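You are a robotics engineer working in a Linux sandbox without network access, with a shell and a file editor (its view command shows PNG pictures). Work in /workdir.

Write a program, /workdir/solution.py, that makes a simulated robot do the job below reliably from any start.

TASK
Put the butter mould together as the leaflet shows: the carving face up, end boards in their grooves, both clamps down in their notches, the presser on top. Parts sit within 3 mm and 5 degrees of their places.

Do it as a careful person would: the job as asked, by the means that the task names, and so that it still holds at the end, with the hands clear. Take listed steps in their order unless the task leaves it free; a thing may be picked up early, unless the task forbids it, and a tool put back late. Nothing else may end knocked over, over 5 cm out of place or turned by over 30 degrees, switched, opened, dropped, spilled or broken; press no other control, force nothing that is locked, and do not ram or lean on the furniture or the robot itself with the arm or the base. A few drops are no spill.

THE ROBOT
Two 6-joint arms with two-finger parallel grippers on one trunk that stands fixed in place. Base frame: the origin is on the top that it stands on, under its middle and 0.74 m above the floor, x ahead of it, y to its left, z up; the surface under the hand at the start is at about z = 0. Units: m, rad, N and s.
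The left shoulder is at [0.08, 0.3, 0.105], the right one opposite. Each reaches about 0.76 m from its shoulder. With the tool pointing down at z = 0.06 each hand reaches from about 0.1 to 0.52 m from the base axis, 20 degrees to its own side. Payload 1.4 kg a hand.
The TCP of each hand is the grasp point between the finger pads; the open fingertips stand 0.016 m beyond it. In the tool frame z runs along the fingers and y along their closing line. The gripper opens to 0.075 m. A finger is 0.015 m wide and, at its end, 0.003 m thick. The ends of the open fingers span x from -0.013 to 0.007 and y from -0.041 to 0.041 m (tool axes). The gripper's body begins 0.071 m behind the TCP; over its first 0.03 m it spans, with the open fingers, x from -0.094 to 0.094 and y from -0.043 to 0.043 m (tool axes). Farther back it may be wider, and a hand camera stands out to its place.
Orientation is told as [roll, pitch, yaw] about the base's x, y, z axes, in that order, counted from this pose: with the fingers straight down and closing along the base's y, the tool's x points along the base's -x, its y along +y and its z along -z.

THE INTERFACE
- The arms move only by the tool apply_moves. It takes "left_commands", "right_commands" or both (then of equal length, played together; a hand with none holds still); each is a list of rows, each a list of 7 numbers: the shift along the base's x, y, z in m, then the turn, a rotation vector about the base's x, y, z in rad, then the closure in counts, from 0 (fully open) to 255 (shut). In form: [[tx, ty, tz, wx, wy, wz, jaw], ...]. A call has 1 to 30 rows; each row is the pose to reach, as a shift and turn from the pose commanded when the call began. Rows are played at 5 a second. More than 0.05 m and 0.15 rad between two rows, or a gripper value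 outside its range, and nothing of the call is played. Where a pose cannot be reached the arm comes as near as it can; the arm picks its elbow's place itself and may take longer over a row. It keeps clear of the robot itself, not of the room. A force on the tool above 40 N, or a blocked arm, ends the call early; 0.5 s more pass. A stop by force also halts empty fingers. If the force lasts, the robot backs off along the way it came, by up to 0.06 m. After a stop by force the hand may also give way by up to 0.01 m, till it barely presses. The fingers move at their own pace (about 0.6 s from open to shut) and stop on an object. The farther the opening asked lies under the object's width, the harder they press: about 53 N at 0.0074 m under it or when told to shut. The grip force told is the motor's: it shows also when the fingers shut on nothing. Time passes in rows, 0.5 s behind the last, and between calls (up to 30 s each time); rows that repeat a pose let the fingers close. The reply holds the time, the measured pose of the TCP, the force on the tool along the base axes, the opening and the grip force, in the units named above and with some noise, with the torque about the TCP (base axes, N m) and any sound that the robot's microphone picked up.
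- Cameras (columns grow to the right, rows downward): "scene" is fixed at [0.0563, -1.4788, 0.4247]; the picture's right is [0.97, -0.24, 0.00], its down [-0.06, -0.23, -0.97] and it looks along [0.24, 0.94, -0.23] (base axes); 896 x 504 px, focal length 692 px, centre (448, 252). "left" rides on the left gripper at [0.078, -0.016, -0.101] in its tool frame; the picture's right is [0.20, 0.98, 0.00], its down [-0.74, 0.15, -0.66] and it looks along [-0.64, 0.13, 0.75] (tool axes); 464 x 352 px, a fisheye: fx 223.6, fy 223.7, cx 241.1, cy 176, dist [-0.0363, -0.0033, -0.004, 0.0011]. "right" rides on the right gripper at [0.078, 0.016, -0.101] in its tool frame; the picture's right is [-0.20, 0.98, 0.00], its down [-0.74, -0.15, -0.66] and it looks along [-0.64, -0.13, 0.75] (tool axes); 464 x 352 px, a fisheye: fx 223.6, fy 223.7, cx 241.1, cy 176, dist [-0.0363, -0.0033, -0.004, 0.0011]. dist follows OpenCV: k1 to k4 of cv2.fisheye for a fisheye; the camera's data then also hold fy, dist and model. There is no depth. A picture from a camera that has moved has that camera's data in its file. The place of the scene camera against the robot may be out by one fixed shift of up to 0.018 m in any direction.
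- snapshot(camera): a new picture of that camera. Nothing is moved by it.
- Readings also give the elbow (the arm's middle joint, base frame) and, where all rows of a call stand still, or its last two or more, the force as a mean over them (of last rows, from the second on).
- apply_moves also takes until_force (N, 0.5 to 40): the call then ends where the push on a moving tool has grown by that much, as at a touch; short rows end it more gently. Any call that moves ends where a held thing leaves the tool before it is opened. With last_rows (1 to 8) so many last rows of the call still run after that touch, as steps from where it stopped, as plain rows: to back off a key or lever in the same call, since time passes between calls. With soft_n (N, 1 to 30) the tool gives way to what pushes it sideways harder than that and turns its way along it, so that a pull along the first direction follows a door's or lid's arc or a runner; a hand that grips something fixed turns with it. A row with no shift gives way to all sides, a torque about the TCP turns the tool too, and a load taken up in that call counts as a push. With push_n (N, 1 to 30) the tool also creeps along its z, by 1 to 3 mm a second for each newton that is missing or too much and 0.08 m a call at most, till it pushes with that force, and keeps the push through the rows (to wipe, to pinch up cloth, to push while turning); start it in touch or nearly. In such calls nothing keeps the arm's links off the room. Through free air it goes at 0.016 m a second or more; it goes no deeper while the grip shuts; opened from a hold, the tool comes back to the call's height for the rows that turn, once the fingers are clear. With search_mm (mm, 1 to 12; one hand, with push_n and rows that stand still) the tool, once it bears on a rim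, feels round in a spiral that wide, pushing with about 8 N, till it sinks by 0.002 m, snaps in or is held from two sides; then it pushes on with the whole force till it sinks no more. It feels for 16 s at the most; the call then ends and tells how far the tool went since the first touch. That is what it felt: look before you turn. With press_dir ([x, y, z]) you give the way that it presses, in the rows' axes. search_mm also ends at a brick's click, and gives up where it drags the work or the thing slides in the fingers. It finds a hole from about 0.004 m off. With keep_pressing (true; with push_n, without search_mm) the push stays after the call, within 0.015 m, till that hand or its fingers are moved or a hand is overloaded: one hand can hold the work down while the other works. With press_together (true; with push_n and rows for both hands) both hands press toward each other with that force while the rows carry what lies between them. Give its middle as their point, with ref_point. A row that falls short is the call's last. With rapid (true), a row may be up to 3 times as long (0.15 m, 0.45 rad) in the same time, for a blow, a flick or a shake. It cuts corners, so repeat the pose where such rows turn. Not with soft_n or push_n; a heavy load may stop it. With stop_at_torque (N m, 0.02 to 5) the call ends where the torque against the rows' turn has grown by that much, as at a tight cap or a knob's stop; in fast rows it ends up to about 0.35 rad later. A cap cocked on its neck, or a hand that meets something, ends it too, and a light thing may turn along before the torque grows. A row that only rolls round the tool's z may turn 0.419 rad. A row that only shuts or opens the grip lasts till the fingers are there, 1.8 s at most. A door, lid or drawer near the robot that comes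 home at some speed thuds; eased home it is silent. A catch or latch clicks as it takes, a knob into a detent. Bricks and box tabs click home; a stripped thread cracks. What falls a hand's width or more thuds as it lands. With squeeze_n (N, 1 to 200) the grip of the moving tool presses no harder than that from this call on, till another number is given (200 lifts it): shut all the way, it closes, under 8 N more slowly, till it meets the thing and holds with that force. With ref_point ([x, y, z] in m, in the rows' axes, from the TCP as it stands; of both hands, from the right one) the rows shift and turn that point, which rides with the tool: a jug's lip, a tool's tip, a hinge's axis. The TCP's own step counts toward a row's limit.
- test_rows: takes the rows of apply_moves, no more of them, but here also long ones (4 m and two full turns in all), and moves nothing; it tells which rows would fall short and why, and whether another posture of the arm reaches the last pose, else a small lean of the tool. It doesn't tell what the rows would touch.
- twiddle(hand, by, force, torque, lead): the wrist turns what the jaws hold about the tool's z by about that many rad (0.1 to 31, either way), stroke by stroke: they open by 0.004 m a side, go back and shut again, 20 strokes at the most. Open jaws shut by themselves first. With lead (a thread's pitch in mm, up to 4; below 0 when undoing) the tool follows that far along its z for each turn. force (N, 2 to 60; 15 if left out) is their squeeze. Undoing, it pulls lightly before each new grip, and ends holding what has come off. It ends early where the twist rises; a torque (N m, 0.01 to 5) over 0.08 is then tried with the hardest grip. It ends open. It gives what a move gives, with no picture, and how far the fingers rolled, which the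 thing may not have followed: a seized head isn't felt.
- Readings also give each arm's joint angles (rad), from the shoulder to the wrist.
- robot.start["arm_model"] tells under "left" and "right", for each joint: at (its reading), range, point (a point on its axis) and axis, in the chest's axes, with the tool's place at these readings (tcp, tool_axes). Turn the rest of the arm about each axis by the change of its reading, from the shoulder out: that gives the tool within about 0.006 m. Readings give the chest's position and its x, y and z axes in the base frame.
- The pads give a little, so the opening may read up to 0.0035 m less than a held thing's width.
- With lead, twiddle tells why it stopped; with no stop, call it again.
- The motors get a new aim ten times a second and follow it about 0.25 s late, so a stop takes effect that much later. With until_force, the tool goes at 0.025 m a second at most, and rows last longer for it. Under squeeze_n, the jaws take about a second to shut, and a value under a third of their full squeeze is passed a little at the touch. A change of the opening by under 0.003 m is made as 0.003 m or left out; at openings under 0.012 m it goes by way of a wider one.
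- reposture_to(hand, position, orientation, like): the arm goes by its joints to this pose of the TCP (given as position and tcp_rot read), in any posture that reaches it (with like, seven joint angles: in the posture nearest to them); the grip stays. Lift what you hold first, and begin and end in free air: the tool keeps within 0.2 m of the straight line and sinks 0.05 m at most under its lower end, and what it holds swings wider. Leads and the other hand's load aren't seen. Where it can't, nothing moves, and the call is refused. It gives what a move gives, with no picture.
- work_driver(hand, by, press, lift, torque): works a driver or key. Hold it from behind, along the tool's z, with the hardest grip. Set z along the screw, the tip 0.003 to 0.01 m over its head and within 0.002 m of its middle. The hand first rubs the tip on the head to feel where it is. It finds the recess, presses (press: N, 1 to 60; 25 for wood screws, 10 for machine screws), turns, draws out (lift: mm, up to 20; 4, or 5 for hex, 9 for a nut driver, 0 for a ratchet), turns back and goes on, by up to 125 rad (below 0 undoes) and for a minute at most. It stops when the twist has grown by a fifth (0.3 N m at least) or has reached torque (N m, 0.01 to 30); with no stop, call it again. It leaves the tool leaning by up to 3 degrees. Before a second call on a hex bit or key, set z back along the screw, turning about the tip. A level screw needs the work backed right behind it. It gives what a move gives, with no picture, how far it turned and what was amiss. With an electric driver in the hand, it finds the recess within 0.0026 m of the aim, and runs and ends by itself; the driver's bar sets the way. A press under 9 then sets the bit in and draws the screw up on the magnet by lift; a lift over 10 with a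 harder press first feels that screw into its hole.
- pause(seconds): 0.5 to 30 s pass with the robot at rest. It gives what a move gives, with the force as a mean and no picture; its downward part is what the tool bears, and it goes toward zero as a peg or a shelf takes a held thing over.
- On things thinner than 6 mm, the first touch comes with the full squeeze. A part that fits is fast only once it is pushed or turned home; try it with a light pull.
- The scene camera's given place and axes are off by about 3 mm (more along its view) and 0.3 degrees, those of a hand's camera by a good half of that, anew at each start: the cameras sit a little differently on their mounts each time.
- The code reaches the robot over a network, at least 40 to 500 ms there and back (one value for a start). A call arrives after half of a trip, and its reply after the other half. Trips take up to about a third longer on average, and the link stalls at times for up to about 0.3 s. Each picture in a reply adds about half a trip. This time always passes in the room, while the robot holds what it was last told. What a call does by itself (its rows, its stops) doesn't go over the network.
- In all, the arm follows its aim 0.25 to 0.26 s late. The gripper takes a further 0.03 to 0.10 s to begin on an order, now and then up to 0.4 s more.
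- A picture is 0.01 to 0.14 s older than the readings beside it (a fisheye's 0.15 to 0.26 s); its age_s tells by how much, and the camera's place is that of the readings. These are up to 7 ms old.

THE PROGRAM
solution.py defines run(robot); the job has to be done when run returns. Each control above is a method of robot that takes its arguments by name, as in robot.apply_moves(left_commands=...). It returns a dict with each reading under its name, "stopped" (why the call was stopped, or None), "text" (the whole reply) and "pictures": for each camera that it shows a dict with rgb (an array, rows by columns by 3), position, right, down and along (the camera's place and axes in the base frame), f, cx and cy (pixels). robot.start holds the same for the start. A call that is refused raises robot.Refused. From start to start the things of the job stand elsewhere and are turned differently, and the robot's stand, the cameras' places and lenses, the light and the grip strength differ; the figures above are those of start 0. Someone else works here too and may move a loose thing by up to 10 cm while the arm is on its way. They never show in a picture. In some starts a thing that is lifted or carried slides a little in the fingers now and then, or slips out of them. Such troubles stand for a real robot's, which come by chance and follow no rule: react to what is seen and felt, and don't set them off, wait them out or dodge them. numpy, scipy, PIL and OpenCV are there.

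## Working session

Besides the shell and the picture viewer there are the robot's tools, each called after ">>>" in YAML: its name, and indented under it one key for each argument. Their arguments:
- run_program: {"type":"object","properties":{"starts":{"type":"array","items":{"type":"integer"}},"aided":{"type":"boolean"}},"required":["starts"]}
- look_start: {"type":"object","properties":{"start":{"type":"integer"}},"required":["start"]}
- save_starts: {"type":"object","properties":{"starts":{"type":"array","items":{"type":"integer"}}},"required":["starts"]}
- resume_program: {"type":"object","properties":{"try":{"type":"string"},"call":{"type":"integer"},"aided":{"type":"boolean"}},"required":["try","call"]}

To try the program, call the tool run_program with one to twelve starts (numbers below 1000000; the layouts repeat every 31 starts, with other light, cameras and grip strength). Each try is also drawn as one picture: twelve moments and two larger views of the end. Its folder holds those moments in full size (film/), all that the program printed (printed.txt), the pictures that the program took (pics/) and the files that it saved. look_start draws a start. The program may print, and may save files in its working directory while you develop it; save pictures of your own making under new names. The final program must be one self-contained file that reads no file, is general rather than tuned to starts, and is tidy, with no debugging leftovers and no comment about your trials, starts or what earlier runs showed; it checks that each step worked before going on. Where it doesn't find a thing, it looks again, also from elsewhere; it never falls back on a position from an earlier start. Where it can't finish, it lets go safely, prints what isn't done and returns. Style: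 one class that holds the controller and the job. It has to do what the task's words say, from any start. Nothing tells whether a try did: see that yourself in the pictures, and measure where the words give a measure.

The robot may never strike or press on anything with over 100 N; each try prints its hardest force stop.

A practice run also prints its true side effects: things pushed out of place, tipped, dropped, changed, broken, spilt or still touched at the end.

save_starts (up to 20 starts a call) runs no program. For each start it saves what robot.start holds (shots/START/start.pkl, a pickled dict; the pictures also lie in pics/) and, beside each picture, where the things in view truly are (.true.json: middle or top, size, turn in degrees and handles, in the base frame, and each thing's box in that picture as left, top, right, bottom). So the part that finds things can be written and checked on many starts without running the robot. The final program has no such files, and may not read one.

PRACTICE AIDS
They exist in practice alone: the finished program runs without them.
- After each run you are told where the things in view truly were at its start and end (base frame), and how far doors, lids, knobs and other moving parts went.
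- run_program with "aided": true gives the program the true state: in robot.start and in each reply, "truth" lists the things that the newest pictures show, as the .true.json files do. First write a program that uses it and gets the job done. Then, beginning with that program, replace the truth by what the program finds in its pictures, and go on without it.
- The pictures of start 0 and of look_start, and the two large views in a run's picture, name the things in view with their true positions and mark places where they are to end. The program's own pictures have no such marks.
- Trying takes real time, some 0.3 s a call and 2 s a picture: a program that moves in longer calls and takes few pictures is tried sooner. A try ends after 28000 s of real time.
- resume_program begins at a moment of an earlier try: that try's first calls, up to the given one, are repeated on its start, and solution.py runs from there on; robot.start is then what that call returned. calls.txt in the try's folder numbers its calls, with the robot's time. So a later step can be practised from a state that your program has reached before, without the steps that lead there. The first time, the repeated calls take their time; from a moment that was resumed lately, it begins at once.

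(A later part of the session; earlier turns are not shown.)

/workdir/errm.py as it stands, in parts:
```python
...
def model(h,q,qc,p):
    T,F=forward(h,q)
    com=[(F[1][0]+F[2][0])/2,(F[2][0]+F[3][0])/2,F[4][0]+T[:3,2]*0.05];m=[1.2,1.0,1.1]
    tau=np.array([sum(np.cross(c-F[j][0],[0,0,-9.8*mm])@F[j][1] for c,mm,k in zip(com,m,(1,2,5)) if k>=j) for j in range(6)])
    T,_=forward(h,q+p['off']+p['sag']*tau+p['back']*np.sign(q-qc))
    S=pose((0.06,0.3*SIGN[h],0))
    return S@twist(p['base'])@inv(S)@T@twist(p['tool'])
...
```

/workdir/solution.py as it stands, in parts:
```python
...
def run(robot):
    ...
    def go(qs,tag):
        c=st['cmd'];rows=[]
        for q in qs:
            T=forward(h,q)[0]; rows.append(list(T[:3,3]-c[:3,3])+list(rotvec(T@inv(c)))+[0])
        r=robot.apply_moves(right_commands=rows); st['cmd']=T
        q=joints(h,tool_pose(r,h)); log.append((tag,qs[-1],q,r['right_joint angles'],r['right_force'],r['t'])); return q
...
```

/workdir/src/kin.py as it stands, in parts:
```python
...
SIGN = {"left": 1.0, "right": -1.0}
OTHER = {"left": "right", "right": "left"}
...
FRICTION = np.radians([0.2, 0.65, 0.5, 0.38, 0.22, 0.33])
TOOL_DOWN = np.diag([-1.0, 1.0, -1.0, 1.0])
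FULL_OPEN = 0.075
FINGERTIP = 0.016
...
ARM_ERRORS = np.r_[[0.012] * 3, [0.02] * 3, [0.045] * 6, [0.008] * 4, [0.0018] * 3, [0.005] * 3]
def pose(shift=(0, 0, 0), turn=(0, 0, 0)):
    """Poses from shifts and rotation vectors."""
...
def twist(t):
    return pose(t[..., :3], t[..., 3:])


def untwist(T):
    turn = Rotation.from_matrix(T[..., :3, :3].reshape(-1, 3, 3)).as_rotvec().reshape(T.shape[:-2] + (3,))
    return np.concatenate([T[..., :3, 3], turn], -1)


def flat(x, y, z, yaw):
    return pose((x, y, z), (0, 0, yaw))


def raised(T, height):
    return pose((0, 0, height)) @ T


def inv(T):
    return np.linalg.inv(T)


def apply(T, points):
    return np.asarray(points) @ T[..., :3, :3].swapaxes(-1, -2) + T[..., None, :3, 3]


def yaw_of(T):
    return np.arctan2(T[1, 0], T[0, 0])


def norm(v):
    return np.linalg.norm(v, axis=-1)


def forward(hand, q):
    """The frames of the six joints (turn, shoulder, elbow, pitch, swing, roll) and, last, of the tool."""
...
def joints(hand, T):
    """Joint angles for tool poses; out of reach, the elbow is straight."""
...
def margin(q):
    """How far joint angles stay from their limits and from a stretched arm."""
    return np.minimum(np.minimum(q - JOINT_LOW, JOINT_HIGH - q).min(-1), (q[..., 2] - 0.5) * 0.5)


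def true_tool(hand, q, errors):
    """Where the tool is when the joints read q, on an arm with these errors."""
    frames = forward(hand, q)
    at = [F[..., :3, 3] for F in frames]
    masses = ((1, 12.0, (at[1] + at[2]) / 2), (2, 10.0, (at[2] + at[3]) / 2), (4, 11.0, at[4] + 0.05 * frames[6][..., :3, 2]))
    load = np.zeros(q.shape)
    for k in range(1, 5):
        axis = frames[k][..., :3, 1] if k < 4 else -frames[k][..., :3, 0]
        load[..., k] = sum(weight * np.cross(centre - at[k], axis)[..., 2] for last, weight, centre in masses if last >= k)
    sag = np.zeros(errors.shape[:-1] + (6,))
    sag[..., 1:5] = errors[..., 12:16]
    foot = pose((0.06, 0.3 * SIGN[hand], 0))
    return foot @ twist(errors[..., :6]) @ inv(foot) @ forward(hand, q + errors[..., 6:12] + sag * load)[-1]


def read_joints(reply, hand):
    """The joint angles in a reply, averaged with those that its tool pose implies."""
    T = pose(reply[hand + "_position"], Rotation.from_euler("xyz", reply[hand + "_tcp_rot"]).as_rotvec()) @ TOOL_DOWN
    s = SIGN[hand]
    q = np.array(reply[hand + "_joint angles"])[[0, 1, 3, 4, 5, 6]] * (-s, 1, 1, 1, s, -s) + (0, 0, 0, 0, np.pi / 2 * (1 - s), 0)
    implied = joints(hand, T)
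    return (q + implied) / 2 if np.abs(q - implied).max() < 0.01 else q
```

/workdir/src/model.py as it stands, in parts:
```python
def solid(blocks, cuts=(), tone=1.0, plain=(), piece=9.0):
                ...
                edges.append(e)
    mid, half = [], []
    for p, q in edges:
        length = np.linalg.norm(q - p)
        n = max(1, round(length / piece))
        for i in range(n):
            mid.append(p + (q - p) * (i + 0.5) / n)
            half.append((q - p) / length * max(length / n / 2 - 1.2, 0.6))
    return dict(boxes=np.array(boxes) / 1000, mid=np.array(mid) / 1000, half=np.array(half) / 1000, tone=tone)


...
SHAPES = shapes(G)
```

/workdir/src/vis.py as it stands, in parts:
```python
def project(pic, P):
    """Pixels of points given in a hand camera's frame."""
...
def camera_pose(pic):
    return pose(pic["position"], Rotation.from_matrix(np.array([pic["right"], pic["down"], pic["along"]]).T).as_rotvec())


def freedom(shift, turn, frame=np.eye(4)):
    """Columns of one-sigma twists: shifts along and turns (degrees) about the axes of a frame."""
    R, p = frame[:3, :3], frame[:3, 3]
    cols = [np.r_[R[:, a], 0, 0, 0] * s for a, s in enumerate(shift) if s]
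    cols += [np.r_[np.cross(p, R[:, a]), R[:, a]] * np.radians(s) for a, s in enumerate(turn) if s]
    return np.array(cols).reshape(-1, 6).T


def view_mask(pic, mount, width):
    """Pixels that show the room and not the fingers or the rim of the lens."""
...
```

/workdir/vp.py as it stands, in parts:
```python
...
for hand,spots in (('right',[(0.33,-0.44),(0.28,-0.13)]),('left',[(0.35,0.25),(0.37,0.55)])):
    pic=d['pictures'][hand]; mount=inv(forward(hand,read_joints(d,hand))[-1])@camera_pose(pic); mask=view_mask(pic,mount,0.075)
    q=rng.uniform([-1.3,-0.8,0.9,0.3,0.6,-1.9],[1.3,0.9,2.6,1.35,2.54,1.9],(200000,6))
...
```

```bash
cd /workdir && python3 - <<'EOF'
s=open('src/kin.py').read()
a=s.index('def true_tool'); b=s.index('def read_joints')
s=s[:a]+'''def skew(q, errors):
    """What the joints of an arm with these errors truly add to their readings q."""
    upper = 0.264 * np.sin(q[..., 1])
    fore = 0.252 * np.sin(q[..., 1] + q[..., 2] - 0.24)
    phi = q[..., 1:4].sum(-1)
    wrist = np.sin(phi) * (0.074 + 0.05 * np.sin(q[..., 4]))
    loads = (27 * upper + 16 * fore + 11 * wrist, 16 * fore + 11 * wrist, 11 * wrist, 0.55 * np.cos(q[..., 4]) * np.cos(phi))
    sag = np.stack(loads, -1) * errors[..., 12:16]
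    return errors[..., 6:12] + np.pad(sag, [(0, 0)] * (sag.ndim - 1) + [(1, 1)])


def footing(hand, errors):
    """How an arm with these errors is displaced as a whole."""
    foot = pose((0.06, 0.3 * SIGN[hand], 0))
    return foot @ twist(errors[..., :6]) @ inv(foot)


'''+s[b:]
open('src/kin.py','w').write(s)
EOF
cat > src/ctl.py <<'EOF'


def hand_balls(hand, width):
    """Balls (x, y, z, radius) that cover a gripper, in its tool frame."""
    t = np.linspace(0, 1, 8)[:, None]
    ribs = (((6, 0, 16), (6, 0, -65)), ((6, 3, 16), (6, 27, -65)), ((-9, 1.5, 16), (-55, 3, -42)))
    finger = np.concatenate([np.array(a) * (1 - t) + np.array(b) * t for a, b in ribs]) + (0, width * 500, 0)
    fingers = np.pad(np.concatenate([finger, finger * (1, -1, 1)]), ((0, 0), (0, 1)))
    body = [(x, y, -92, 26) for x in (-68, -20) for y in (-22, 22)]
    body += [(30, 0, -100, 25), (72, -16 * SIGN[hand], -108, 30), (-44, 0, -130, 48), (-44, 0, -180, 48)]
    return np.concatenate([fingers, body]) / 1000


def box_gaps(points, T, boxes):
    """Distances from points to the nearest of some boxes in the frame T; below zero inside one."""
    out = np.abs(apply(inv(T), points)[..., None, :] - boxes.mean(-1)) - (boxes[..., 1] - boxes[..., 0]) / 2
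    return (norm(np.maximum(out, 0)) + np.minimum(out.max(-1), 0)).min(-1)


def between(A, B, count):
    """Poses on the straight way from A (left out) to B."""
    t = np.arange(1, count + 1)[:, None] / count
    T = pose(turn=t * untwist(B @ inv(A))[3:]) @ A
    T[:, :3, 3] = A[:3, 3] * (1 - t) + B[:3, 3] * t
    return T


def apart(A, B, points):
    """How far the farthest of some points moves from pose A to pose B."""
    return norm(apply(A, points) - apply(B, points)).max(-1)


class ButterMould:
    """The controller of both arms and the job itself. A step that goes wrong raises RuntimeError."""

    def __init__(self, robot):
        self.robot = robot
        self.rng = np.random.default_rng(0)
        self.things = []
        self.arms = {}
        for hand in SIGN:
            q, lens = read_joints(robot.start, hand), robot.start["pictures"][hand]
            self.arms[hand] = SimpleNamespace(
                q=q, goal=q, aim=None, bias=np.zeros(6), jaw=0, width=robot.start[hand + "_width"], held=None, lens=lens,
                mount=inv(forward(hand, q)[-1]) @ camera_pose(lens), errors=np.zeros(len(ARM_ERRORS)), fix=np.eye(4))
        self.sightings = []
        self.stations = np.zeros((0, 3))
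        self.doubt = np.diag(np.tile(ARM_ERRORS, 2) ** 2)

    # ---- the arms' true geometry

    def tool(self, hand, q=None):
        """The true pose of the tool for joint readings (the latest ones if none are given)."""
        arm = self.arms[hand]
        q = arm.q if q is None else q
        return arm.fix @ footing(hand, arm.errors) @ forward(hand, q + skew(q, arm.errors))[-1]

    def solve(self, hand, T):
        """The joint readings at which the tool is truly at T."""
        arm = self.arms[hand]
        q = true = joints(hand, inv(arm.fix @ footing(hand, arm.errors)) @ T)
        for _ in range(3):
            q = true - skew(q, arm.errors)
        return q

    def mount(self, hand):
        """The camera's true pose in the tool frame."""
        return self.arms[hand].mount @ twist(self.arms[hand].errors[16:])

    def misfits(self, hand, sightings, errors, stations):
        """Twists from the camera poses that were seen to those that arm errors and landmark stations predict."""
        q, seen, at = (np.array([getattr(s, key) for s in sightings]) for key in ("q", "camera", "station"))
        errors, stations = errors[..., None, :], stations[..., at, :]
        camera = footing(hand, errors) @ forward(hand, q + skew(q, errors))[-1] @ self.arms[hand].mount @ twist(errors[..., 16:])
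        return untwist(inv(pose(stations * (1, 1, 0), stations * (0, 0, 1)) @ seen) @ camera)

    def slopes(self, hand, sightings):
        """The misfits of one arm's sightings, and their derivatives by all arm errors and stations."""
        errors, n, step = self.arms[hand].errors, len(ARM_ERRORS), 1e-5
        by_arm = self.misfits(hand, sightings, errors + step * np.eye(n + 1, n, -1), self.stations)
        by_station = self.misfits(hand, sightings, errors, self.stations + step * np.eye(3)[:, None])
        J = np.zeros((len(sightings), 6, 2 * n + self.stations.size))
        first = n * list(SIGN).index(hand)
        J[:, :, first:first + n] = np.moveaxis(by_arm[1:] - by_arm[0], 0, -1) / step
        for i, s in enumerate(sightings):
            J[i, :, 2 * n + 3 * s.station:][:, :3] = (by_station[:, i] - by_arm[0, i]).T / step
        return by_arm[0], J

    def calibrate(self):
        """Fits the errors of both arms and the stations of the landmarks to all sightings."""
        n, before = len(ARM_ERRORS), self.stations.copy()
        for _ in range(3):
            H = np.diag(np.r_[np.tile(ARM_ERRORS, 2) ** -2.0, np.ones(self.stations.size)])
            g = H @ np.concatenate([arm.errors for arm in self.arms.values()] + [np.zeros(self.stations.size)])
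            for hand in SIGN:
                own = [s for s in self.sightings if s.hand == hand]
                if own:
                    misfit, J = self.slopes(hand, own)
                    weight = np.array([s.weight for s in own])
                    misfit, J = (weight @ misfit[..., None])[..., 0], weight @ J
                    trust = np.array([1.0 if s is self.sightings[-1] and _ == 0 else 1 / np.sqrt(1 + (m @ m) / 16) for s, m in zip(own, misfit)])
                    misfit, J = (misfit * trust[:, None]).ravel(), (J * trust[:, None, None]).reshape(-1, len(g))
                    H, g = H + J.T @ J, g + J.T @ misfit
            self.doubt = inv(H)
            step = -self.doubt @ g
            for k, arm in enumerate(self.arms.values()):
                arm.errors = arm.errors + step[k * n:(k + 1) * n]
            self.stations = self.stations + step[2 * n:].reshape(-1, 3)
        moves = {}
        for mark in self.things:
            if mark.station is not None:
                (x0, y0, yaw0), (x, y, yaw) = before[mark.station], self.stations[mark.station]
                moves[id(mark)] = flat(x, y, 0, yaw) @ inv(flat(x0, y0, 0, yaw0))
        for thing in self.things:
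            thing.T = moves.get(id(thing.home or thing), np.eye(4)) @ thing.T

    # ---- moving

    def note(self, reply):
        for hand, arm in self.arms.items():
            arm.q, arm.width = read_joints(reply, hand), reply[hand + "_width"]

    def take_aim(self, hand):
        """Makes the commanded pose known again: it is set to where the tool stands."""
        arm = self.arms[hand]
        arm.goal, arm.aim = arm.q, forward(hand, arm.q + arm.bias)[-1]
        angles = Rotation.from_matrix((arm.aim @ TOOL_DOWN)[:3, :3]).as_euler("xyz")
        try:
            self.note(self.robot.reposture_to(hand=hand, position=arm.aim[:3, 3].tolist(), orientation=angles.tolist()))
        except self.robot.Refused:
            pass

    def play(self, hand, way, opening=None):
        """Sends the arm through joint readings, adding rows where a step would be too long."""
        arm = self.arms[hand]
        if arm.aim is None:
            self.take_aim(hand)
        if opening is not None:
            arm.jaw = float(np.clip(255 * (1 - opening / FULL_OPEN), 0, 255))
        poses = []
        for q0, q1 in zip([joints(hand, arm.aim), *(np.array(way[:-1]).reshape(-1, 6) + arm.bias)], np.array(way) + arm.bias):
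            fine = forward(hand, np.linspace(q0, q1, 9))[-1]
            pace = max(norm(np.diff(fine[:, :3, 3], axis=0)).max() / 0.035, norm(untwist(inv(fine[:-1]) @ fine[1:])[:, 3:]).max() / 0.125)
            poses += list(forward(hand, np.linspace(q0, q1, int(8 * pace) + 2)[1:])[-1])
        poses = np.array(poses)
        arm.goal = way[-1]
        while len(poses):
            turns = untwist(poses[:30] @ inv(arm.aim))[:, 3:]
            count = int(np.argmax(np.r_[norm(turns) > 1.7, True]))
            rows = np.c_[poses[:count, :3, 3] - arm.aim[:3, 3], turns[:count], [arm.jaw] * count]
            reply = self.robot.apply_moves(**{hand + "_commands": rows.tolist()})
            self.note(reply)
            arm.aim, poses = poses[count - 1], poses[count:]
            if reply["stopped"]:
                arm.aim, arm.goal = None, arm.q
                raise RuntimeError(f"the {hand} arm was stopped: {reply['stopped']}")

    def line(self, hand, T, step=0.01):
        """Joint readings on the straight way from the tool's goal to T."""
        A = self.tool(hand, self.arms[hand].goal)
        return list(self.solve(hand, between(A, T, int(apart(A, T, 0.06 * np.eye(3)) / step) + 1)))

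    @staticmethod
    def shake(q, count=10, first=2.2, last=0.6):
        """A fading tremble about joint readings, which frees the joints from their friction."""
        return list(q + (np.linspace(first, last, count) * (-1) ** np.arange(count))[:, None] * FRICTION)

    def settle(self, hand, T, within=0.001, rounds=4):
        """Brings the tool to T in free air; returns how far it stays off."""
        arm = self.arms[hand]
        way, q = self.line(hand, T), self.solve(hand, T)
        for _ in range(rounds):
            self.play(hand, way + self.shake(q) + [q, q])
            off = apart(self.tool(hand), T, self.working_points(hand))
            arm.bias = np.clip(arm.bias + 0.5 * (q - arm.q), -0.03, 0.03)
            if off < within:
                break
            way = []
        return off

    def working_points(self, hand):
        """The points of the tool frame that have to be placed well: the underside of a held part, or the fingertips."""
        held = self.arms[hand].held
        if held is None:
            return np.array([(0, y, FINGERTIP) for y in (-0.02, 0.02)])
        return apply(self.in_hand(hand), SHAPES[held.kind]["corners"][::2])

    def in_hand(self, hand):
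        """The pose of the held part in the tool frame."""
        return self.mount(hand) @ self.arms[hand].held.T

    # ---- keeping clear

    def balls(self, hand, q, whole=True):
        """Centres and radii of balls that cover a hand, what it holds and, if whole, its forearm."""
        arm = self.arms[hand]
        balls = hand_balls(hand, arm.width)
        if arm.held is not None:
            balls = np.r_[balls, np.pad(apply(self.in_hand(hand), SHAPES[arm.held.kind]["skin"]), ((0, 0), (0, 1)))]
        frames = [arm.fix @ footing(hand, arm.errors) @ F for F in forward(hand, q + skew(q, arm.errors))]
        centres, radii = apply(frames[-1], balls[:, :3]), balls[:, 3]
        if whole:
            t = np.linspace(0, 1, 5)[:, None]
            links = [frames[k][..., None, :3, 3] * t + frames[k + 1][..., None, :3, 3] * (1 - t) for k in (1, 2)]
            centres, radii = np.concatenate([centres] + links, -2), np.r_[radii, [0.048] * 10]
        return centres, radii

    def standing(self):
        """The things that no hand holds."""
        return [t for t in self.things if all(t is not arm.held for arm in self.arms.values())]

    def obstacles(self, without=()):
        """Frames and boxes of all that stands on the table."""
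        found = [(np.eye(4), FIXTURES)]
        found += [(t.T, SHAPES[t.kind]["boxes"]) for t in self.standing() if all(t is not w for w in without)]
        return found + [(t.T, BESIDE_TRAY) for t in self.things if t.kind == "tray"]

    def gaps(self, hand, q):
        """The clearance of an arm at each of some joint readings."""
        centres, radii = self.balls(hand, q)
        own = slice(0, -10)
        gap = np.full(len(q), 0.05)
        for T, boxes in self.obstacles():
            bounds = np.stack([boxes[..., 0].min(0), boxes[..., 1].max(0)], -1)[None]
            near = box_gaps(centres[:, own], T, bounds) - radii[own] < 0.05
            close = np.full(near.shape, 0.05)
            close[near] = box_gaps(centres[:, own][near], T, boxes) - np.broadcast_to(radii[own], near.shape)[near]
            gap = np.minimum(gap, close.min(1))
        others, sizes = self.balls(OTHER[hand], self.arms[OTHER[hand]].q)
        big = radii > 0
        mine = slice(None) if norm(centres[:, 0, None] - others).min() < 0.25 else big
        return np.minimum(gap, (norm(centres[:, mine, None] - others[::-2]) - radii[mine, None] - sizes[::-2]).min((1, 2)) - 0.01)

    def travel(self, hand, goal, room=0.02):
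        """Moves an arm to joint readings by a way that is clear, over two waypoints if need be."""
        start = self.arms[hand].goal
        reach = np.array([0.35, 0.35, 0.3, 0.25, 0.2, 0.12])
        ends = self.gaps(hand, np.array([start, goal]))
        known = {}

        def clear(i, j):
            if (i, j) not in known:
                q = np.linspace(nodes[i], nodes[j], int(norm((nodes[i] - nodes[j]) * reach) / 0.012) + 2)
                asked = np.minimum(room, (ends[:, None] - 0.002 + 0.15 * norm((q - nodes[:2, None]) * reach)).min(0))
                known[i, j] = (self.gaps(hand, q) >= asked).all()
            return known[i, j]

        nodes = np.array([start, goal])
        if clear(0, 1):
            return self.play(hand, [goal, goal])
        for spread in (0.15, 0.3, 0.5):
            t = self.rng.uniform(-0.3, 1.3, (600, 1)).clip(0, 1)
            q = start * (1 - t) + goal * t + spread * self.rng.normal(size=(600, 6)) * (0.4, 1, 1, 1, 0.4, 0.2)
            q = q[margin(q) > 0.05]
            q = q[self.gaps(hand, q) > room + 0.005][:100]
            nodes, known = np.r_[nodes[:2], q], {}
            length = norm((nodes[:, None] - nodes) * reach)
            total = length[0, 2:, None] + length[2:, 2:] + length[2:, 1]
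            for i, j in np.transpose(np.unravel_index(np.argsort(total, None), total.shape)) + 2:
                if len(known) < 400 and clear(0, i) and clear(j, 1) and clear(i, j):
                    return self.play(hand, [nodes[i], nodes[j], goal, goal])
        raise RuntimeError(f"no clear way for the {hand} arm")

    def park(self, hand):
        """Draws a hand back, high and to its own side."""
        self.travel(hand, np.array([0.5 * SIGN[hand], -0.55, 2.1, 1.15, np.pi / 2, 0.0]))

    # ---- seeing

    def add(self, kind, T, home=None, slack=LOOSE):
        thing = SimpleNamespace(kind=kind, T=T, home=home, slack=slack, station=None, touched=True, seated=False)
        self.things.append(thing)
        return thing

    def snap(self, hand):
        """A picture of a hand's camera, with what is needed to measure in it."""
        arm = self.arms[hand]
        pic = self.robot.snapshot(camera=hand)["pictures"][hand]
        return dict(hand=hand, q=arm.q, pic=pic, image=pic["rgb"].astype(np.float32), mask=view_mask(pic, self.mount(hand), arm.width))

    def aim_view(self, view, mark=None):
        """Sets the first guess of a view's camera pose and its spread, against a landmark if one is given."""
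        hand, arm = view["hand"], self.arms[view["hand"]]
        arm.fix = np.eye(4)
        C = self.tool(hand, view["q"]) @ self.mount(hand)
        spread = np.diag(np.r_[[0.001] * 3, [0.004] * 3] ** 2)
        known = mark is not None and mark.station is not None
        if len(self.stations):
            x, y, yaw = self.stations[mark.station if known else 0]
            sighting = SimpleNamespace(q=view["q"], camera=inv(flat(x, y, 0, yaw)) @ C, station=mark.station if known else 0)
            J = self.slopes(hand, [sighting])[1][0]
            J[:, 2 * len(ARM_ERRORS):] *= known
            spread += J @ self.doubt @ J.T
        else:
            spread += np.diag(np.r_[[0.015] * 3, [0.05] * 3] ** 2)
        if mark is not None and mark.touched:
            moved = freedom(*mark.slack, inv(C) @ mark.T)
            spread += moved @ moved.T
        view["C"], view["free"] = C, np.linalg.cholesky(spread)

    def measure(self, view, focus):
        """Fits a thing, its landmark and that one's parts, and a held part; keeps the result if the thing matches."""
        hand, arm = view["hand"], self.arms[view["hand"]]
        mark = focus if focus.kind in LANDMARKS else focus.home
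        self.aim_view(view, mark)
        things = self.standing() + [arm.held] * (arm.held is not None)
        bodies = []
        for t in things:
            fitted = t is focus or t is arm.held or (mark is not None and (t is mark or t.home is mark))
            bodies.append(dict(kind=t.kind, T=t.T, held=t is arm.held, hides=not fitted))
            if fitted and t is not mark:
                bodies[-1]["free"] = freedom(*t.slack)
        result = fit(view, bodies)
        self.saw(view, things, result)
        if result is None:
            return False
        good = {id(t): (result["cover"][i] > 6 and result["match"][i] > 0.55) for i, t in enumerate(things)}
        for t, match, cover in zip(things, result["match"], result["cover"]):
            t.match, t.cover = match, cover
        if not good[id(focus)]:
            return False
        for t, T in zip(things, result["T"]):
            if good[id(t)]:
                t.T = T
        C = result["C"]
        if mark is not None and good[id(mark)]:
            if mark.touched or norm(result["u"][:6]) > 5:
                mark.station, mark.touched = len(self.stations), False
                self.stations = np.r_[self.stations, [(*mark.T[:2, 3], yaw_of(mark.T))]]
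            floor = freedom([0.0003] * 3, [0.1] * 3, inv(self.mount(hand)))
            spread = 4 * view["free"] @ result["cov"][:6, :6] @ view["free"].T + floor @ floor.T
            seen = inv(mark.T) @ C
            self.sightings.append(SimpleNamespace(hand=hand, q=view["q"], camera=seen, station=mark.station, weight=inv(np.linalg.cholesky(spread))))
            self.calibrate()
            C = mark.T @ seen
        arm.fix = C @ inv(self.tool(hand, view["q"]) @ self.mount(hand))
        return True

    def saw(self, view, things, result):
        pass

    def viewpoint(self, hand, points, unlike=()):
        """Joint readings, high over the table, from which the camera sees some points best."""
        arm = self.arms[hand]
        q = self.rng.uniform((-1.4, -0.8, 0.9, 0.3, 0.6, -1.9), (1.4, 0.9, 2.6, 1.35, 2.54, 1.9), (60000, 6))
        T = self.tool(hand, q)
        C = T @ self.mount(hand)
        fit_for = (T[:, 2, 3] > 0.2) & (np.abs(T[:, 0, 3] - 0.25) < 0.12) & (C[:, 2, 2] < -0.2)
        q, C = q[fit_for], C[fit_for]
        mask = view_mask(arm.lens, self.mount(hand), arm.width)
        local = apply(inv(C), points)
        uv = np.round(project(arm.lens, local)).astype(int).clip(0, np.array(mask.shape[::-1]) - 1)
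        grain = norm(local) ** 2 / C[:, 2, 3, None] / arm.lens["f"]
        score = (mask[uv[..., 1], uv[..., 0]] * np.minimum(1, 0.0015 / grain)).mean(1) - 0.02 * np.abs(q - arm.q).max(1)
        for earlier in unlike:
            score -= 0.3 * np.exp(-(norm(C[:, :3, 3] - earlier[:3, 3]) / 0.1) ** 2)
        best = np.argsort(-score)[:100]
        return q[best[np.argmax(self.gaps(hand, q[best]) > 0.03)]]
EOF
python3 - <<'EOF'
s=open('/workdir/src/model.py').read()
s=s.replace('''    return dict(boxes=np.array(boxes) / 1000, mid=np.array(mid) / 1000, half=np.array(half) / 1000, tone=tone)''','''    boxes, mid = np.array(boxes) / 1000, np.array(mid) / 1000
    corners = np.array(list(product(*zip(boxes[..., 0].min(0), boxes[..., 1].max(0)))))
    skin = np.concatenate([np.array(edges).reshape(-1, 3) / 1000, mid])
    skin = skin[np.unique(np.round(skin / 0.012 + 0.01), axis=0, return_index=True)[1]]
    return dict(boxes=boxes, mid=mid, half=np.array(half) / 1000, corners=corners, skin=skin, tone=tone)''')
s+='''
LANDMARKS = ("base", "rack", "tray")
# The table, the robot's trunk and its arms' feet; in the tray's frame, the leaflet behind it and the cloth at its side.
FIXTURES = np.array([(-1000, 2000, -2000, 2000, -100, 0), (-100, 55, -60, 60, 0, 600), (10, 110, 250, 350, 0, 150),
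                     (10, 110, -350, -250, 0, 150)]).reshape(-1, 3, 2) / 1000
BESIDE_TRAY = np.array([(-150, 300, 148 + 25 * k, 400, 0, 45 * (k + 1)) for k in range(6)] + [(155, 400, -190, 80, 0, 125)]).reshape(-1, 3, 2) / 1000
# How far a thing may be from where it is believed to be: one-sigma shifts, and turns in degrees, in its own frame.
LOOSE = ((0.002, 0.002, 0.001), (1, 1, 1.5))
FLAT = ((0.003, 0.003, 0), (0, 0, 1.5))
IN_HOLDER = ((0.0015, 0.0005, 0.0002), (1, 0.2, 0.5))
IN_SEAT = ((0.0005, 0.0005, 0.0003), (0.8, 0.2, 0.3))
IN_HAND = ((0.002, 0.001, 0.002), (0.7, 2, 0.7))
'''
open('/workdir/src/model.py','w').write(s)
EOF
cat > src/dev.py <<'EOF'


import pickle, json, time, traceback, os
np.set_printoptions(precision=2,suppress=True,linewidth=200)
KIND={'butter mould base':'base','grooved mould side':'side','mould end board':'end','mould clamp':'clamp','carved print plate':'plate','butter presser':'presser','mould side board':'rack','mould presser board':'tray'}
def truth_bodies(things):
    return [dict(kind=KIND[t['name']],T=flat(t['centre'][0],t['centre'][1],t['foot_top_z'][0],np.radians(t['yaw'])),tilt=t['tilt']) for t in things if t['name'] in KIND]
def draw(view,res,k=2,crop=(0,260),text=''):
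    im=cv2.resize(view['pic']['rgb'][...,::-1],None,fx=k,fy=k,interpolation=cv2.INTER_CUBIC)
    im=(255*(im/255.)**0.75).astype(np.uint8)
    cs,_=cv2.findContours(cv2.resize(view['mask'],None,fx=k,fy=k,interpolation=cv2.INTER_NEAREST),cv2.RETR_LIST,cv2.CHAIN_APPROX_NONE)
    cv2.drawContours(im,cs,-1,(255,128,128),1)
    if res:
        for uv,n in zip(res['edges']['uv'],res['near']):
            p=np.round(((uv[[1,3]]+.5)*k-.5)*16).astype(int)
            cv2.line(im,tuple(p[0]),tuple(p[1]),(0,255,0) if n>0.3 else (0,255,255) if n>0.12 else (0,0,255),1,cv2.LINE_AA,4)
    im=im[int(crop[0]*k):int(crop[1]*k)].copy()
    for j,t in enumerate(text.split('\n')): cv2.putText(im,t,(5,18+18*j),0,0.55,(255,255,255),1,cv2.LINE_AA)
    return im
def sheet(ims,name,cols=2):
    ims=list(ims)
    while len(ims)%cols: ims.append(ims[0]*0)
    cv2.imwrite(name,np.vstack([np.hstack(ims[r:r+cols]) for r in range(0,len(ims),cols)]))
def mm(T):
    t=untwist(T); return np.r_[t[:3]*1000,np.degrees(t[3:])]
LOG=[]
def log(*a):
    LOG.append(' '.join(str(x) for x in a))
class Counted:
    def __init__(s,robot): s.r=robot; s.n=0; s.start=robot.start; s.Refused=robot.Refused; s.last=robot.start; s.pics=0; s.t=0
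    def __getattr__(s,name):
        def call(**kw):
            s.n+=1
            if name=='snapshot': s.pics+=1
            r=getattr(s.r,name)(**kw)
            if 't' in r: s.t=r['t']; s.last=r
            if r.get('stopped'): log('   STOP',s.n,r['text'].replace('\n',' | ')[:700])
            odd=[k for k in r if 'reach' in k or 'sound' in k or 'short' in k or 'hear' in k]
            if odd: log('   ODD',s.n,[(k,r[k]) for k in odd])
            return r
        return call
class Dev(ButterMould):
    def __init__(s,robot):
        super().__init__(Counted(robot)); s.record=[]; s.nview=0
    def snap(s,hand):
        v=super().snap(hand); s.nview+=1; v['n']=s.nview; v['call']=s.robot.n; v['width']=s.arms[hand].width; v['mount']=s.mount(hand); v['mount0']=s.arms[hand].mount
        return v
    def saw(s,view,things,result):
        txt='' if result is None else ' '.join(f"{t.kind}:{m:.2f}/{c:.0f}" for t,m,c in zip(things,result['match'],result['cover']) if c>0)
        log(f"  look {len(s.record)} pic {view['n']} call {view['call']} {view['hand']}",txt,'' if result is None else f"u {norm(result['u'][:6]):.1f} d {mm(inv(view['C'])@result['C'])}")
        s.record.append(dict(view={k:v for k,v in view.items() if k!='image'},things=[(t.kind,t.T.copy(),t.slack,t is s.arms[view['hand']].held) for t in things],
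            res=None if result is None else dict(edges=dict(uv=result['edges']['uv']),near=result['near'],C=result['C'],T=result['T']),text=txt))
    def from_truth(s):
        tr=s.robot.start['truth']; B=truth_bodies(tr['things'] if isinstance(tr,dict) else tr)
        M={b['kind']:s.add(b['kind'],b['T'],None,FLAT) for b in B if b['kind'] in LANDMARKS}
        for b in B:
            k=b['kind']
            if k in('side','end'): s.add(k,b['T'],M['rack'],IN_HOLDER)
            if k=='clamp': s.add(k,b['T'],M['tray'],IN_HOLDER)
            if k in('plate','presser'): s.add(k,b['T'],M['tray'],((.002,.002,.005),(8,8,1.5)) if b['tilt'] else LOOSE)
        return M
    def finish(s):
        log('calls',s.robot.n,'pics',s.robot.pics,'t',s.robot.t,'cpu',round(time.process_time()))
        for h,a in s.arms.items(): log(h,'foot',mm(twist(a.errors[:6])),'off',np.degrees(a.errors[6:12]),'sag',a.errors[12:16]*1000,'mount',mm(twist(a.errors[16:])))
        open('log.txt','w').write('\n'.join(LOG)+'\n'); pickle.dump(s.record,open('record.pkl','wb'))
EOF
cat > lib.py <<'EOF'
for _f in ('kin','model','vis','ctl','dev'): exec(compile(open(f'/workdir/src/{_f}.py').read(),f'/workdir/src/{_f}.py','exec'))
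EOF
cat > src/exp4.py <<'EOF'
def disc(x,y,r=0.2):
    return np.array([(x+a,y+b,0) for a in np.linspace(-r,r,7) for b in np.linspace(-r,r,7) if np.hypot(a,b)<1.1*r])
def run(robot):
    s=Dev(robot)
    try:
        M=s.from_truth()
        for hand,spots in (('left',[(0.37,0.55),(0.33,0.22)]),('right',[(0.33,-0.44),(0.28,-0.13)])):
            for xy in spots:
                s.travel(hand,s.viewpoint(hand,disc(*xy)))
                v=s.snap(hand)
                for m in sorted(M.values(),key=lambda m:norm(m.T[:2,3]-xy)):
                    if norm(m.T[:2,3]-xy)<0.33: s.measure(v,m)
            s.park(hand)
        h='right'; base=M['base']; arm=s.arms[h]
        goal=flat(0.24,-0.04,0,0)
        opts=[(pose((0,0,0.02-0.008+FINGERTIP),(0,0,a))@TOOL_DOWN,goal@flat(0,0,0,b)) for a in (0,np.pi) for b in (0,np.pi)]
        G,goal=max(opts,key=lambda o:min(margin(s.solve(h,base.T@o[0])),margin(s.solve(h,o[1]@o[0]))))
        s.travel(h,s.solve(h,raised(base.T@G,0.05)))
        s.play(h,[arm.goal],0.066)
        s.measure(s.snap(h),base)
        log('settle',s.settle(h,raised(base.T@G,0.015)),np.degrees(arm.bias))
        s.measure(s.snap(h),base)
        T=base.T@G; q=s.solve(h,T)
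        s.play(h,s.line(h,T,0.004)+s.shake(q,8,1.6)+[q]); log('down',mm(inv(T)@s.tool(h)))
        s.play(h,[q]*3,0); log('width',arm.width,mm(inv(T)@s.tool(h)))
        s.measure(s.snap(h),base)
        base.T=inv(s.tool(h)@s.mount(h))@base.T; arm.held=base; base.slack=IN_HAND
        s.play(h,s.line(h,raised(T,0.04))); log('lifted',mm(inv(raised(T,.04))@s.tool(h)),arm.width)
        s.measure(s.snap(h),M['tray'])
        T=goal@inv(s.in_hand(h))
        s.travel(h,s.solve(h,raised(T,0.035)))
        log('settle',s.settle(h,raised(T,0.01)),np.degrees(arm.bias))
        s.play(h,s.line(h,raised(T,-0.002),0.003)+[s.solve(h,raised(T,-0.002))]); log('down',mm(inv(T)@s.tool(h)))
        arm.bias*=0
        s.play(h,[s.solve(h,T)]*3,0.066); arm.held=None; base.T=goal; base.slack=FLAT; base.touched=True
        s.play(h,s.line(h,raised(T,0.05))); s.measure(s.snap(h),base); log('base',mm(base.T))
        s.park(h)
    except Exception: log(traceback.format_exc()); print(traceback.format_exc())
    s.finish()
EOF
cat > mk.sh <<'EOF'
#!/bin/bash
cd /workdir; f=""; for n in "$@"; do f="$f src/$n.py"; done; cat $f > solution.py; python3 -c "import ast;ast.parse(open('solution.py').read())"
EOF
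chmod +x mk.sh; ./mk.sh kin model vis ctl dev exp4
cat > fake.py <<'EOF'
# offline smoke test: ideal arms, stale pictures
import sys,pickle,json
ns={}; exec(compile(open('/workdir/solution.py').read(),'/workdir/solution.py','exec'),ns); globals().update(ns)
class R:
    Refused=type('Refused',(Exception,),{})
    def __init__(s,n):
        s.start=pickle.load(open(f'/workdir/shots/{n}/start.pkl','rb')); s.start['truth']=json.load(open(f'/workdir/shots/{n}/pics/000_scene.true.json'))['things']
        s.T={h:forward(h,read_joints(s.start,h))[-1] for h in SIGN}; s.w={h:.075 for h in SIGN}; s.t=0
    def reply(s):
        r=dict(stopped=None,text='',t=s.t)
        for h,T in s.T.items():
            q=joints(h,T);g=SIGN[h];j=(q-(0,0,0,0,np.pi/2*(1-g),0))*(-g,1,1,1,g,-g)
            r.update({h+'_position':T[:3,3],h+'_tcp_rot':Rotation.from_matrix((T@TOOL_DOWN)[:3,:3]).as_euler('xyz'),h+'_width':s.w[h],h+'_joint angles':np.insert(j,2,0),h+'_force':[0,0,0]})
        return r
    def reposture_to(s,hand,position,orientation):
        s.T[hand]=pose(position,Rotation.from_euler('xyz',orientation).as_rotvec())@TOOL_DOWN; return s.reply()
    def apply_moves(s,**kw):
        for h in SIGN:
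            rows=kw.get(h+'_commands')
            if rows:
                rows=np.array(rows);d=np.diff(np.r_[np.zeros((1,7)),rows],axis=0)
                assert len(rows)<=30 and norm(d[:,:3]).max()<=.05 and norm(d[:,3:6]).max()<=.15,(d,)
                p=s.T[h][:3,3]+rows[-1,:3];s.T[h]=pose(turn=rows[-1,3:6])@s.T[h];s.T[h][:3,3]=p;s.w[h]=.075*(1-rows[-1,6]/255);s.t+=len(rows)*.2+.5
        return s.reply()
    def snapshot(s,camera):
        p=dict(s.start['pictures'][camera]);p['rgb']=p['rgb']*0+100;return dict(pictures={camera:p})
import os;os.makedirs('/tmp/fk',exist_ok=True);os.chdir('/tmp/fk')
ns['run'](R(int(sys.argv[1])));print(open('log.txt').read())
EOF
time python3 fake.py 1 | cut -c1-200
```

```text
  look 0 pic 2 call 6 left rack:0.00/48 side:0.00/49 end:0.00/19 side:0.00/61 end:0.00/19 u 0.0 d [ 0.  0.  0. -0.  0.  0.]
  look 1 pic 3 call 12 right tray:0.00/39 clamp:0.00/20 clamp:0.00/8 plate:0.00/38 presser:0.00/19 u 0.0 d [ 0. -0. -0.  0.  0.  0.]
  look 2 pic 3 call 12 right base:0.00/30 u 0.0 d [ 0. -0. -0.  0.  0.  0.]
  look 3 pic 4 call 14 right base:0.00/88 u 0.0 d [ 0.  0. -0.  0.  0. -0.]
  look 4 pic 4 call 14 right tray:0.00/11 plate:0.00/9 u 0.0 d [ 0. -0.  0.  0.  0. -0.]
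  look 5 pic 5 call 18 right base:0.00/125 u 0.0 d [ 0. -0.  0.  0.  0.  0.]
settle 4.718958039861916e-17 [ 0. -0. -0.  0.  0. -0.]
  look 6 pic 6 call 20 right base:0.00/123 u 0.0 d [ 0. -0.  0.  0.  0.  0.]
down [-0. -0.  0.  0. -0.  0.]
width 0.0 [-0. -0.  0.  0. -0.  0.]
  look 7 pic 7 call 23 right base:0.00/122 u 0.0 d [-0. -0.  0.  0.  0. -0.]
lifted [-0. -0.  0.  0. -0.  0.] 0.0
  look 8 pic 8 call 25 right tray:0.00/17 plate:0.00/5 base:0.00/122 u 0.0 d [-0. -0. -0.  0. -0. -0.]
settle 1.3092278833360675e-16 [ 0.  0. -0.  0. -0. -0.]
down [-0. -0.  2.  0. -0.  0.]
  look 9 pic 9 call 31 right base:0.00/125 u 0.0 d [ 0. -0.  0.  0.  0.  0.]
base [240. -40.   0.   0.   0.   0.]
calls 32 pics 9 t 49.500000000000014 cpu 2
left foot [0. 0. 0. 0. 0. 0.] off [0. 0. 0. 0. 0. 0.] sag [0. 0. 0. 0.] mount [0. 0. 0. 0. 0. 0.]
right foot [0. 0. 0. 0. 0. 0.] off [0. 0. 0. 0. 0. 0.] sag [0. 0. 0. 0.] mount [0. 0. 0. 0. 0. 0.]

real	0m2.096s
user	0m2.234s
sys	0m0.157s
```

>>> run_program:
  starts: [1]
  aided: true

```text
start 1: the program ran to its end; ended at 55 s after 28 calls; force stops 0; side effects: none; picture: runs/007_start1/film.png
truly, at the start (base frame, m): butter mould base middle [0.32, -0.152, 0.014], turned 64.0 degrees; grooved mould side middle [0.302, 0.223, 0.042], turned 79.0 degrees; mould end board middle [0.46, 0.251, 0.037], turned -101.0 degrees; mould clamp middle [0.28, -0.369, 0.034], turned -90.0 degrees; grooved mould side middle [0.371, 0.209, 0.042], turned 79.0 degrees; mould end board middle [0.438, 0.137, 0.037], turned -101.0 degrees; mould clamp middle [0.28, -0.501, 0.034], turned -90.0 degrees; carved print plate middle [0.341, -0.356, 0.016], turned 95.0 degrees; butter presser middle [0.382, -0.511, 0.038], turned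 -179.0 degrees; mould side board middle [0.395, 0.205, 0.009], turned -101.0 degrees; mould presser board middle [0.38, -0.435, 0.008], turned -90.0 degrees; butter mould leaflet middle [0.627, -0.51, 0.133], turned -90.0 degrees; small blue t-shirt middle [0.325, -0.695, 0.035], its own corners (two of the hem, then the upper outer ends) [[0.258, -0.695, 0.002], [0.313, -0.692, 0.002], [0.359, -0.79, 0.001], [0.271, -0.618, 0.001]], the middle of its top edge [0.43, -0.707, 0.004], 21% lying open
truly, at the end (base frame, m): butter mould base middle [0.253, -0.053, 0.014], turned 9.0 degrees; grooved mould side middle [0.302, 0.223, 0.042], turned 79.0 degrees; mould end board middle [0.46, 0.251, 0.037], turned -101.0 degrees; mould clamp middle [0.28, -0.369, 0.034], turned -90.0 degrees; grooved mould side middle [0.371, 0.209, 0.042], turned 79.0 degrees; mould end board middle [0.438, 0.137, 0.037], turned -101.0 degrees; mould clamp middle [0.28, -0.501, 0.034], turned -90.0 degrees; carved print plate middle [0.341, -0.356, 0.016], turned 95.0 degrees; butter presser middle [0.382, -0.511, 0.038], turned -179.0 degrees; mould side board middle [0.395, 0.205, 0.009], turned -101.0 degrees; mould presser board middle [0.38, -0.435, 0.008], turned -90.0 degrees
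Traceback (most recent call last):
  File "solution.py", line 858, in run
    s.travel(h,s.solve(h,raised(T,0.035)))
    ~~~~~~~~^^^^^^^^^^^^^^^^^^^^^^^^^^^^^^
  File "solution.py", line 654, in travel
    return self.play(hand, [goal, goal])
           ~~~~~~~~~^^^^^^^^^^^^^^^^^^^^
  File "solution.py", line 560, in play
    raise RuntimeError(f"the {hand} arm was stopped: {reply['stopped']}")
RuntimeError: the right arm was stopped: stopped in row 10 (right hand): the held thing left the tool; the commanded pose is now the measured one
```

```bash
cd /workdir && cat runs/007_start1/log.txt | cut -c1-900 && cat > show.py <<'EOF'
import sys,glob
exec(open('/workdir/lib.py').read())
d=sorted(glob.glob(f'/workdir/runs/{int(sys.argv[1]):03d}_*'))[0]
R=pickle.load(open(d+'/record.pkl','rb'))
idx=[int(a) for a in sys.argv[2].split(',')] if len(sys.argv)>2 else range(len(R))
k=float(sys.argv[3]) if len(sys.argv)>3 else 2
k=int(k) if k==int(k) else k
sheet([draw(R[i]['view'],R[i]['res'],k,(0,270),f"{i} {R[i]['text']}") for i in idx],'/workdir/v/a.png',2 if k>1.4 else 3)
EOF
python3 show.py 7 0,1,3,5,7,8
```

```text
  look 0 pic 2 call 6 left rack:1.00/47 side:0.97/44 end:0.96/19 side:0.92/62 end:0.97/21 u 1.4 d [-5.06 -6.81  8.11 -1.56  3.01 -0.47]
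  look 1 pic 3 call 12 right tray:0.99/37 clamp:0.99/20 clamp:0.98/9 plate:0.84/38 presser:0.87/17 u 0.3 d [-1.68 -0.86  1.25 -0.18 -0.62 -0.72]
  look 2 pic 3 call 12 right base:1.00/31 u 0.2 d [-1.62  1.32 -1.03  0.07  0.03 -0.21]
  look 3 pic 4 call 14 right base:0.99/79 u 1.5 d [ 3.06  0.25  4.8  -1.48  0.14 -0.43]
  look 4 pic 4 call 14 right tray:1.00/12 clamp:1.00/2 u 0.9 d [-1.   -2.96 -0.75 -0.7   0.22  0.05]
  look 5 pic 5 call 18 right base:0.97/124 u 1.6 d [ 3.41  0.21  2.51 -0.31  0.14 -0.34]
settle 0.00074112346449918 [ 0.    0.23 -0.23  0.07 -0.01 -0.  ]
  look 6 pic 6 call 22 right base:0.95/121 u 1.0 d [ 0.34 -1.18 -0.12 -0.33  0.01 -0.18]
down [ 0.25 -1.14  0.45 -0.1   0.19 -0.03]
width 0.0554 [ 0.25 -0.92  0.47 -0.18  0.1  -0.03]
  look 7 pic 7 call 25 right base:0.96/93 u 1.2 d [ 0.38 -0.65 -0.28 -0.24  0.2  -0.09]
lifted [ 0.68  0.41 13.21 -0.87  0.98 -0.06] 0.0554
  look 8 pic 8 call 27 right tray:0.99/17 plate:1.00/3 base:0.95/93 u 0.6 d [-0.17  0.31 -0.04 -0.06 -0.2   0.02]
   STOP 28 t: 54.4 | left_position: [0.2275, 0.3897, 0.1588] | left_tcp_rot: [-0.007, -0.447, 0.51] | left_force: [-1.5, 0.4, -0.9] | left_wrist_torque: [-0.01, -0.05, 0.03] | left_width: 0.0749 | left_grip_force: 0.1 | left_joint angles: [-0.494, -0.55, 0.0, 2.103, 1.141, 1.571, 0.012] | left_elbow: [-0.044, 0.244, 0.33] | right_position: [0.2411, -0.0323, 0.0672] | right_tcp_rot: [0.049, 0.015, -0.009] | right_force: [-1.0, -3.1, -1.7] | right_wrist_torque: [0.04, -0.02, 0.02] | right_width: 0.0 | right_grip_force: 27.4 | right_joint angles: [0.85, 0.291, 0.0, 1.724, 1.098, 1.527, 0.86] | right_elbow: [0.123, -0.228, 0.358] | right joints allow a turn about the tool's z of: [1.222, -3.142] | chest po
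Traceback (most recent call last):
  File "solution.py", line 858, in run
    s.travel(h,s.solve(h,raised(T,0.035)))
    ~~~~~~~~^^^^^^^^^^^^^^^^^^^^^^^^^^^^^^
  File "solution.py", line 654, in travel
    return self.play(hand, [goal, goal])
           ~~~~~~~~~^^^^^^^^^^^^^^^^^^^^
  File "solution.py", line 560, in play
    raise RuntimeError(f"the {hand} arm was stopped: {reply['stopped']}")
RuntimeError: the right arm was stopped: stopped in row 10 (right hand): the held thing left the tool; the commanded pose is now the measured one

calls 28 pics 8 t 54.4 cpu 2
left foot [-0.   -0.    2.82  0.    0.19  0.  ] off [ 0.    0.87  0.51  1.08  0.47 -0.42] sag [ 0.13  1.29  0.38 -0.07] mount [-0.02  0.   -0.06 -0.01  0.01  0.  ]
right foot [ 0.    0.   -0.35  0.37 -1.27  0.  ] off [ 0.   -0.74  0.57  0.19 -1.55 -0.82] sag [5.95 1.23 3.51 0.44] mount [ 0.8   1.51  0.51 -0.29 -0.04 -0.1 ]
```

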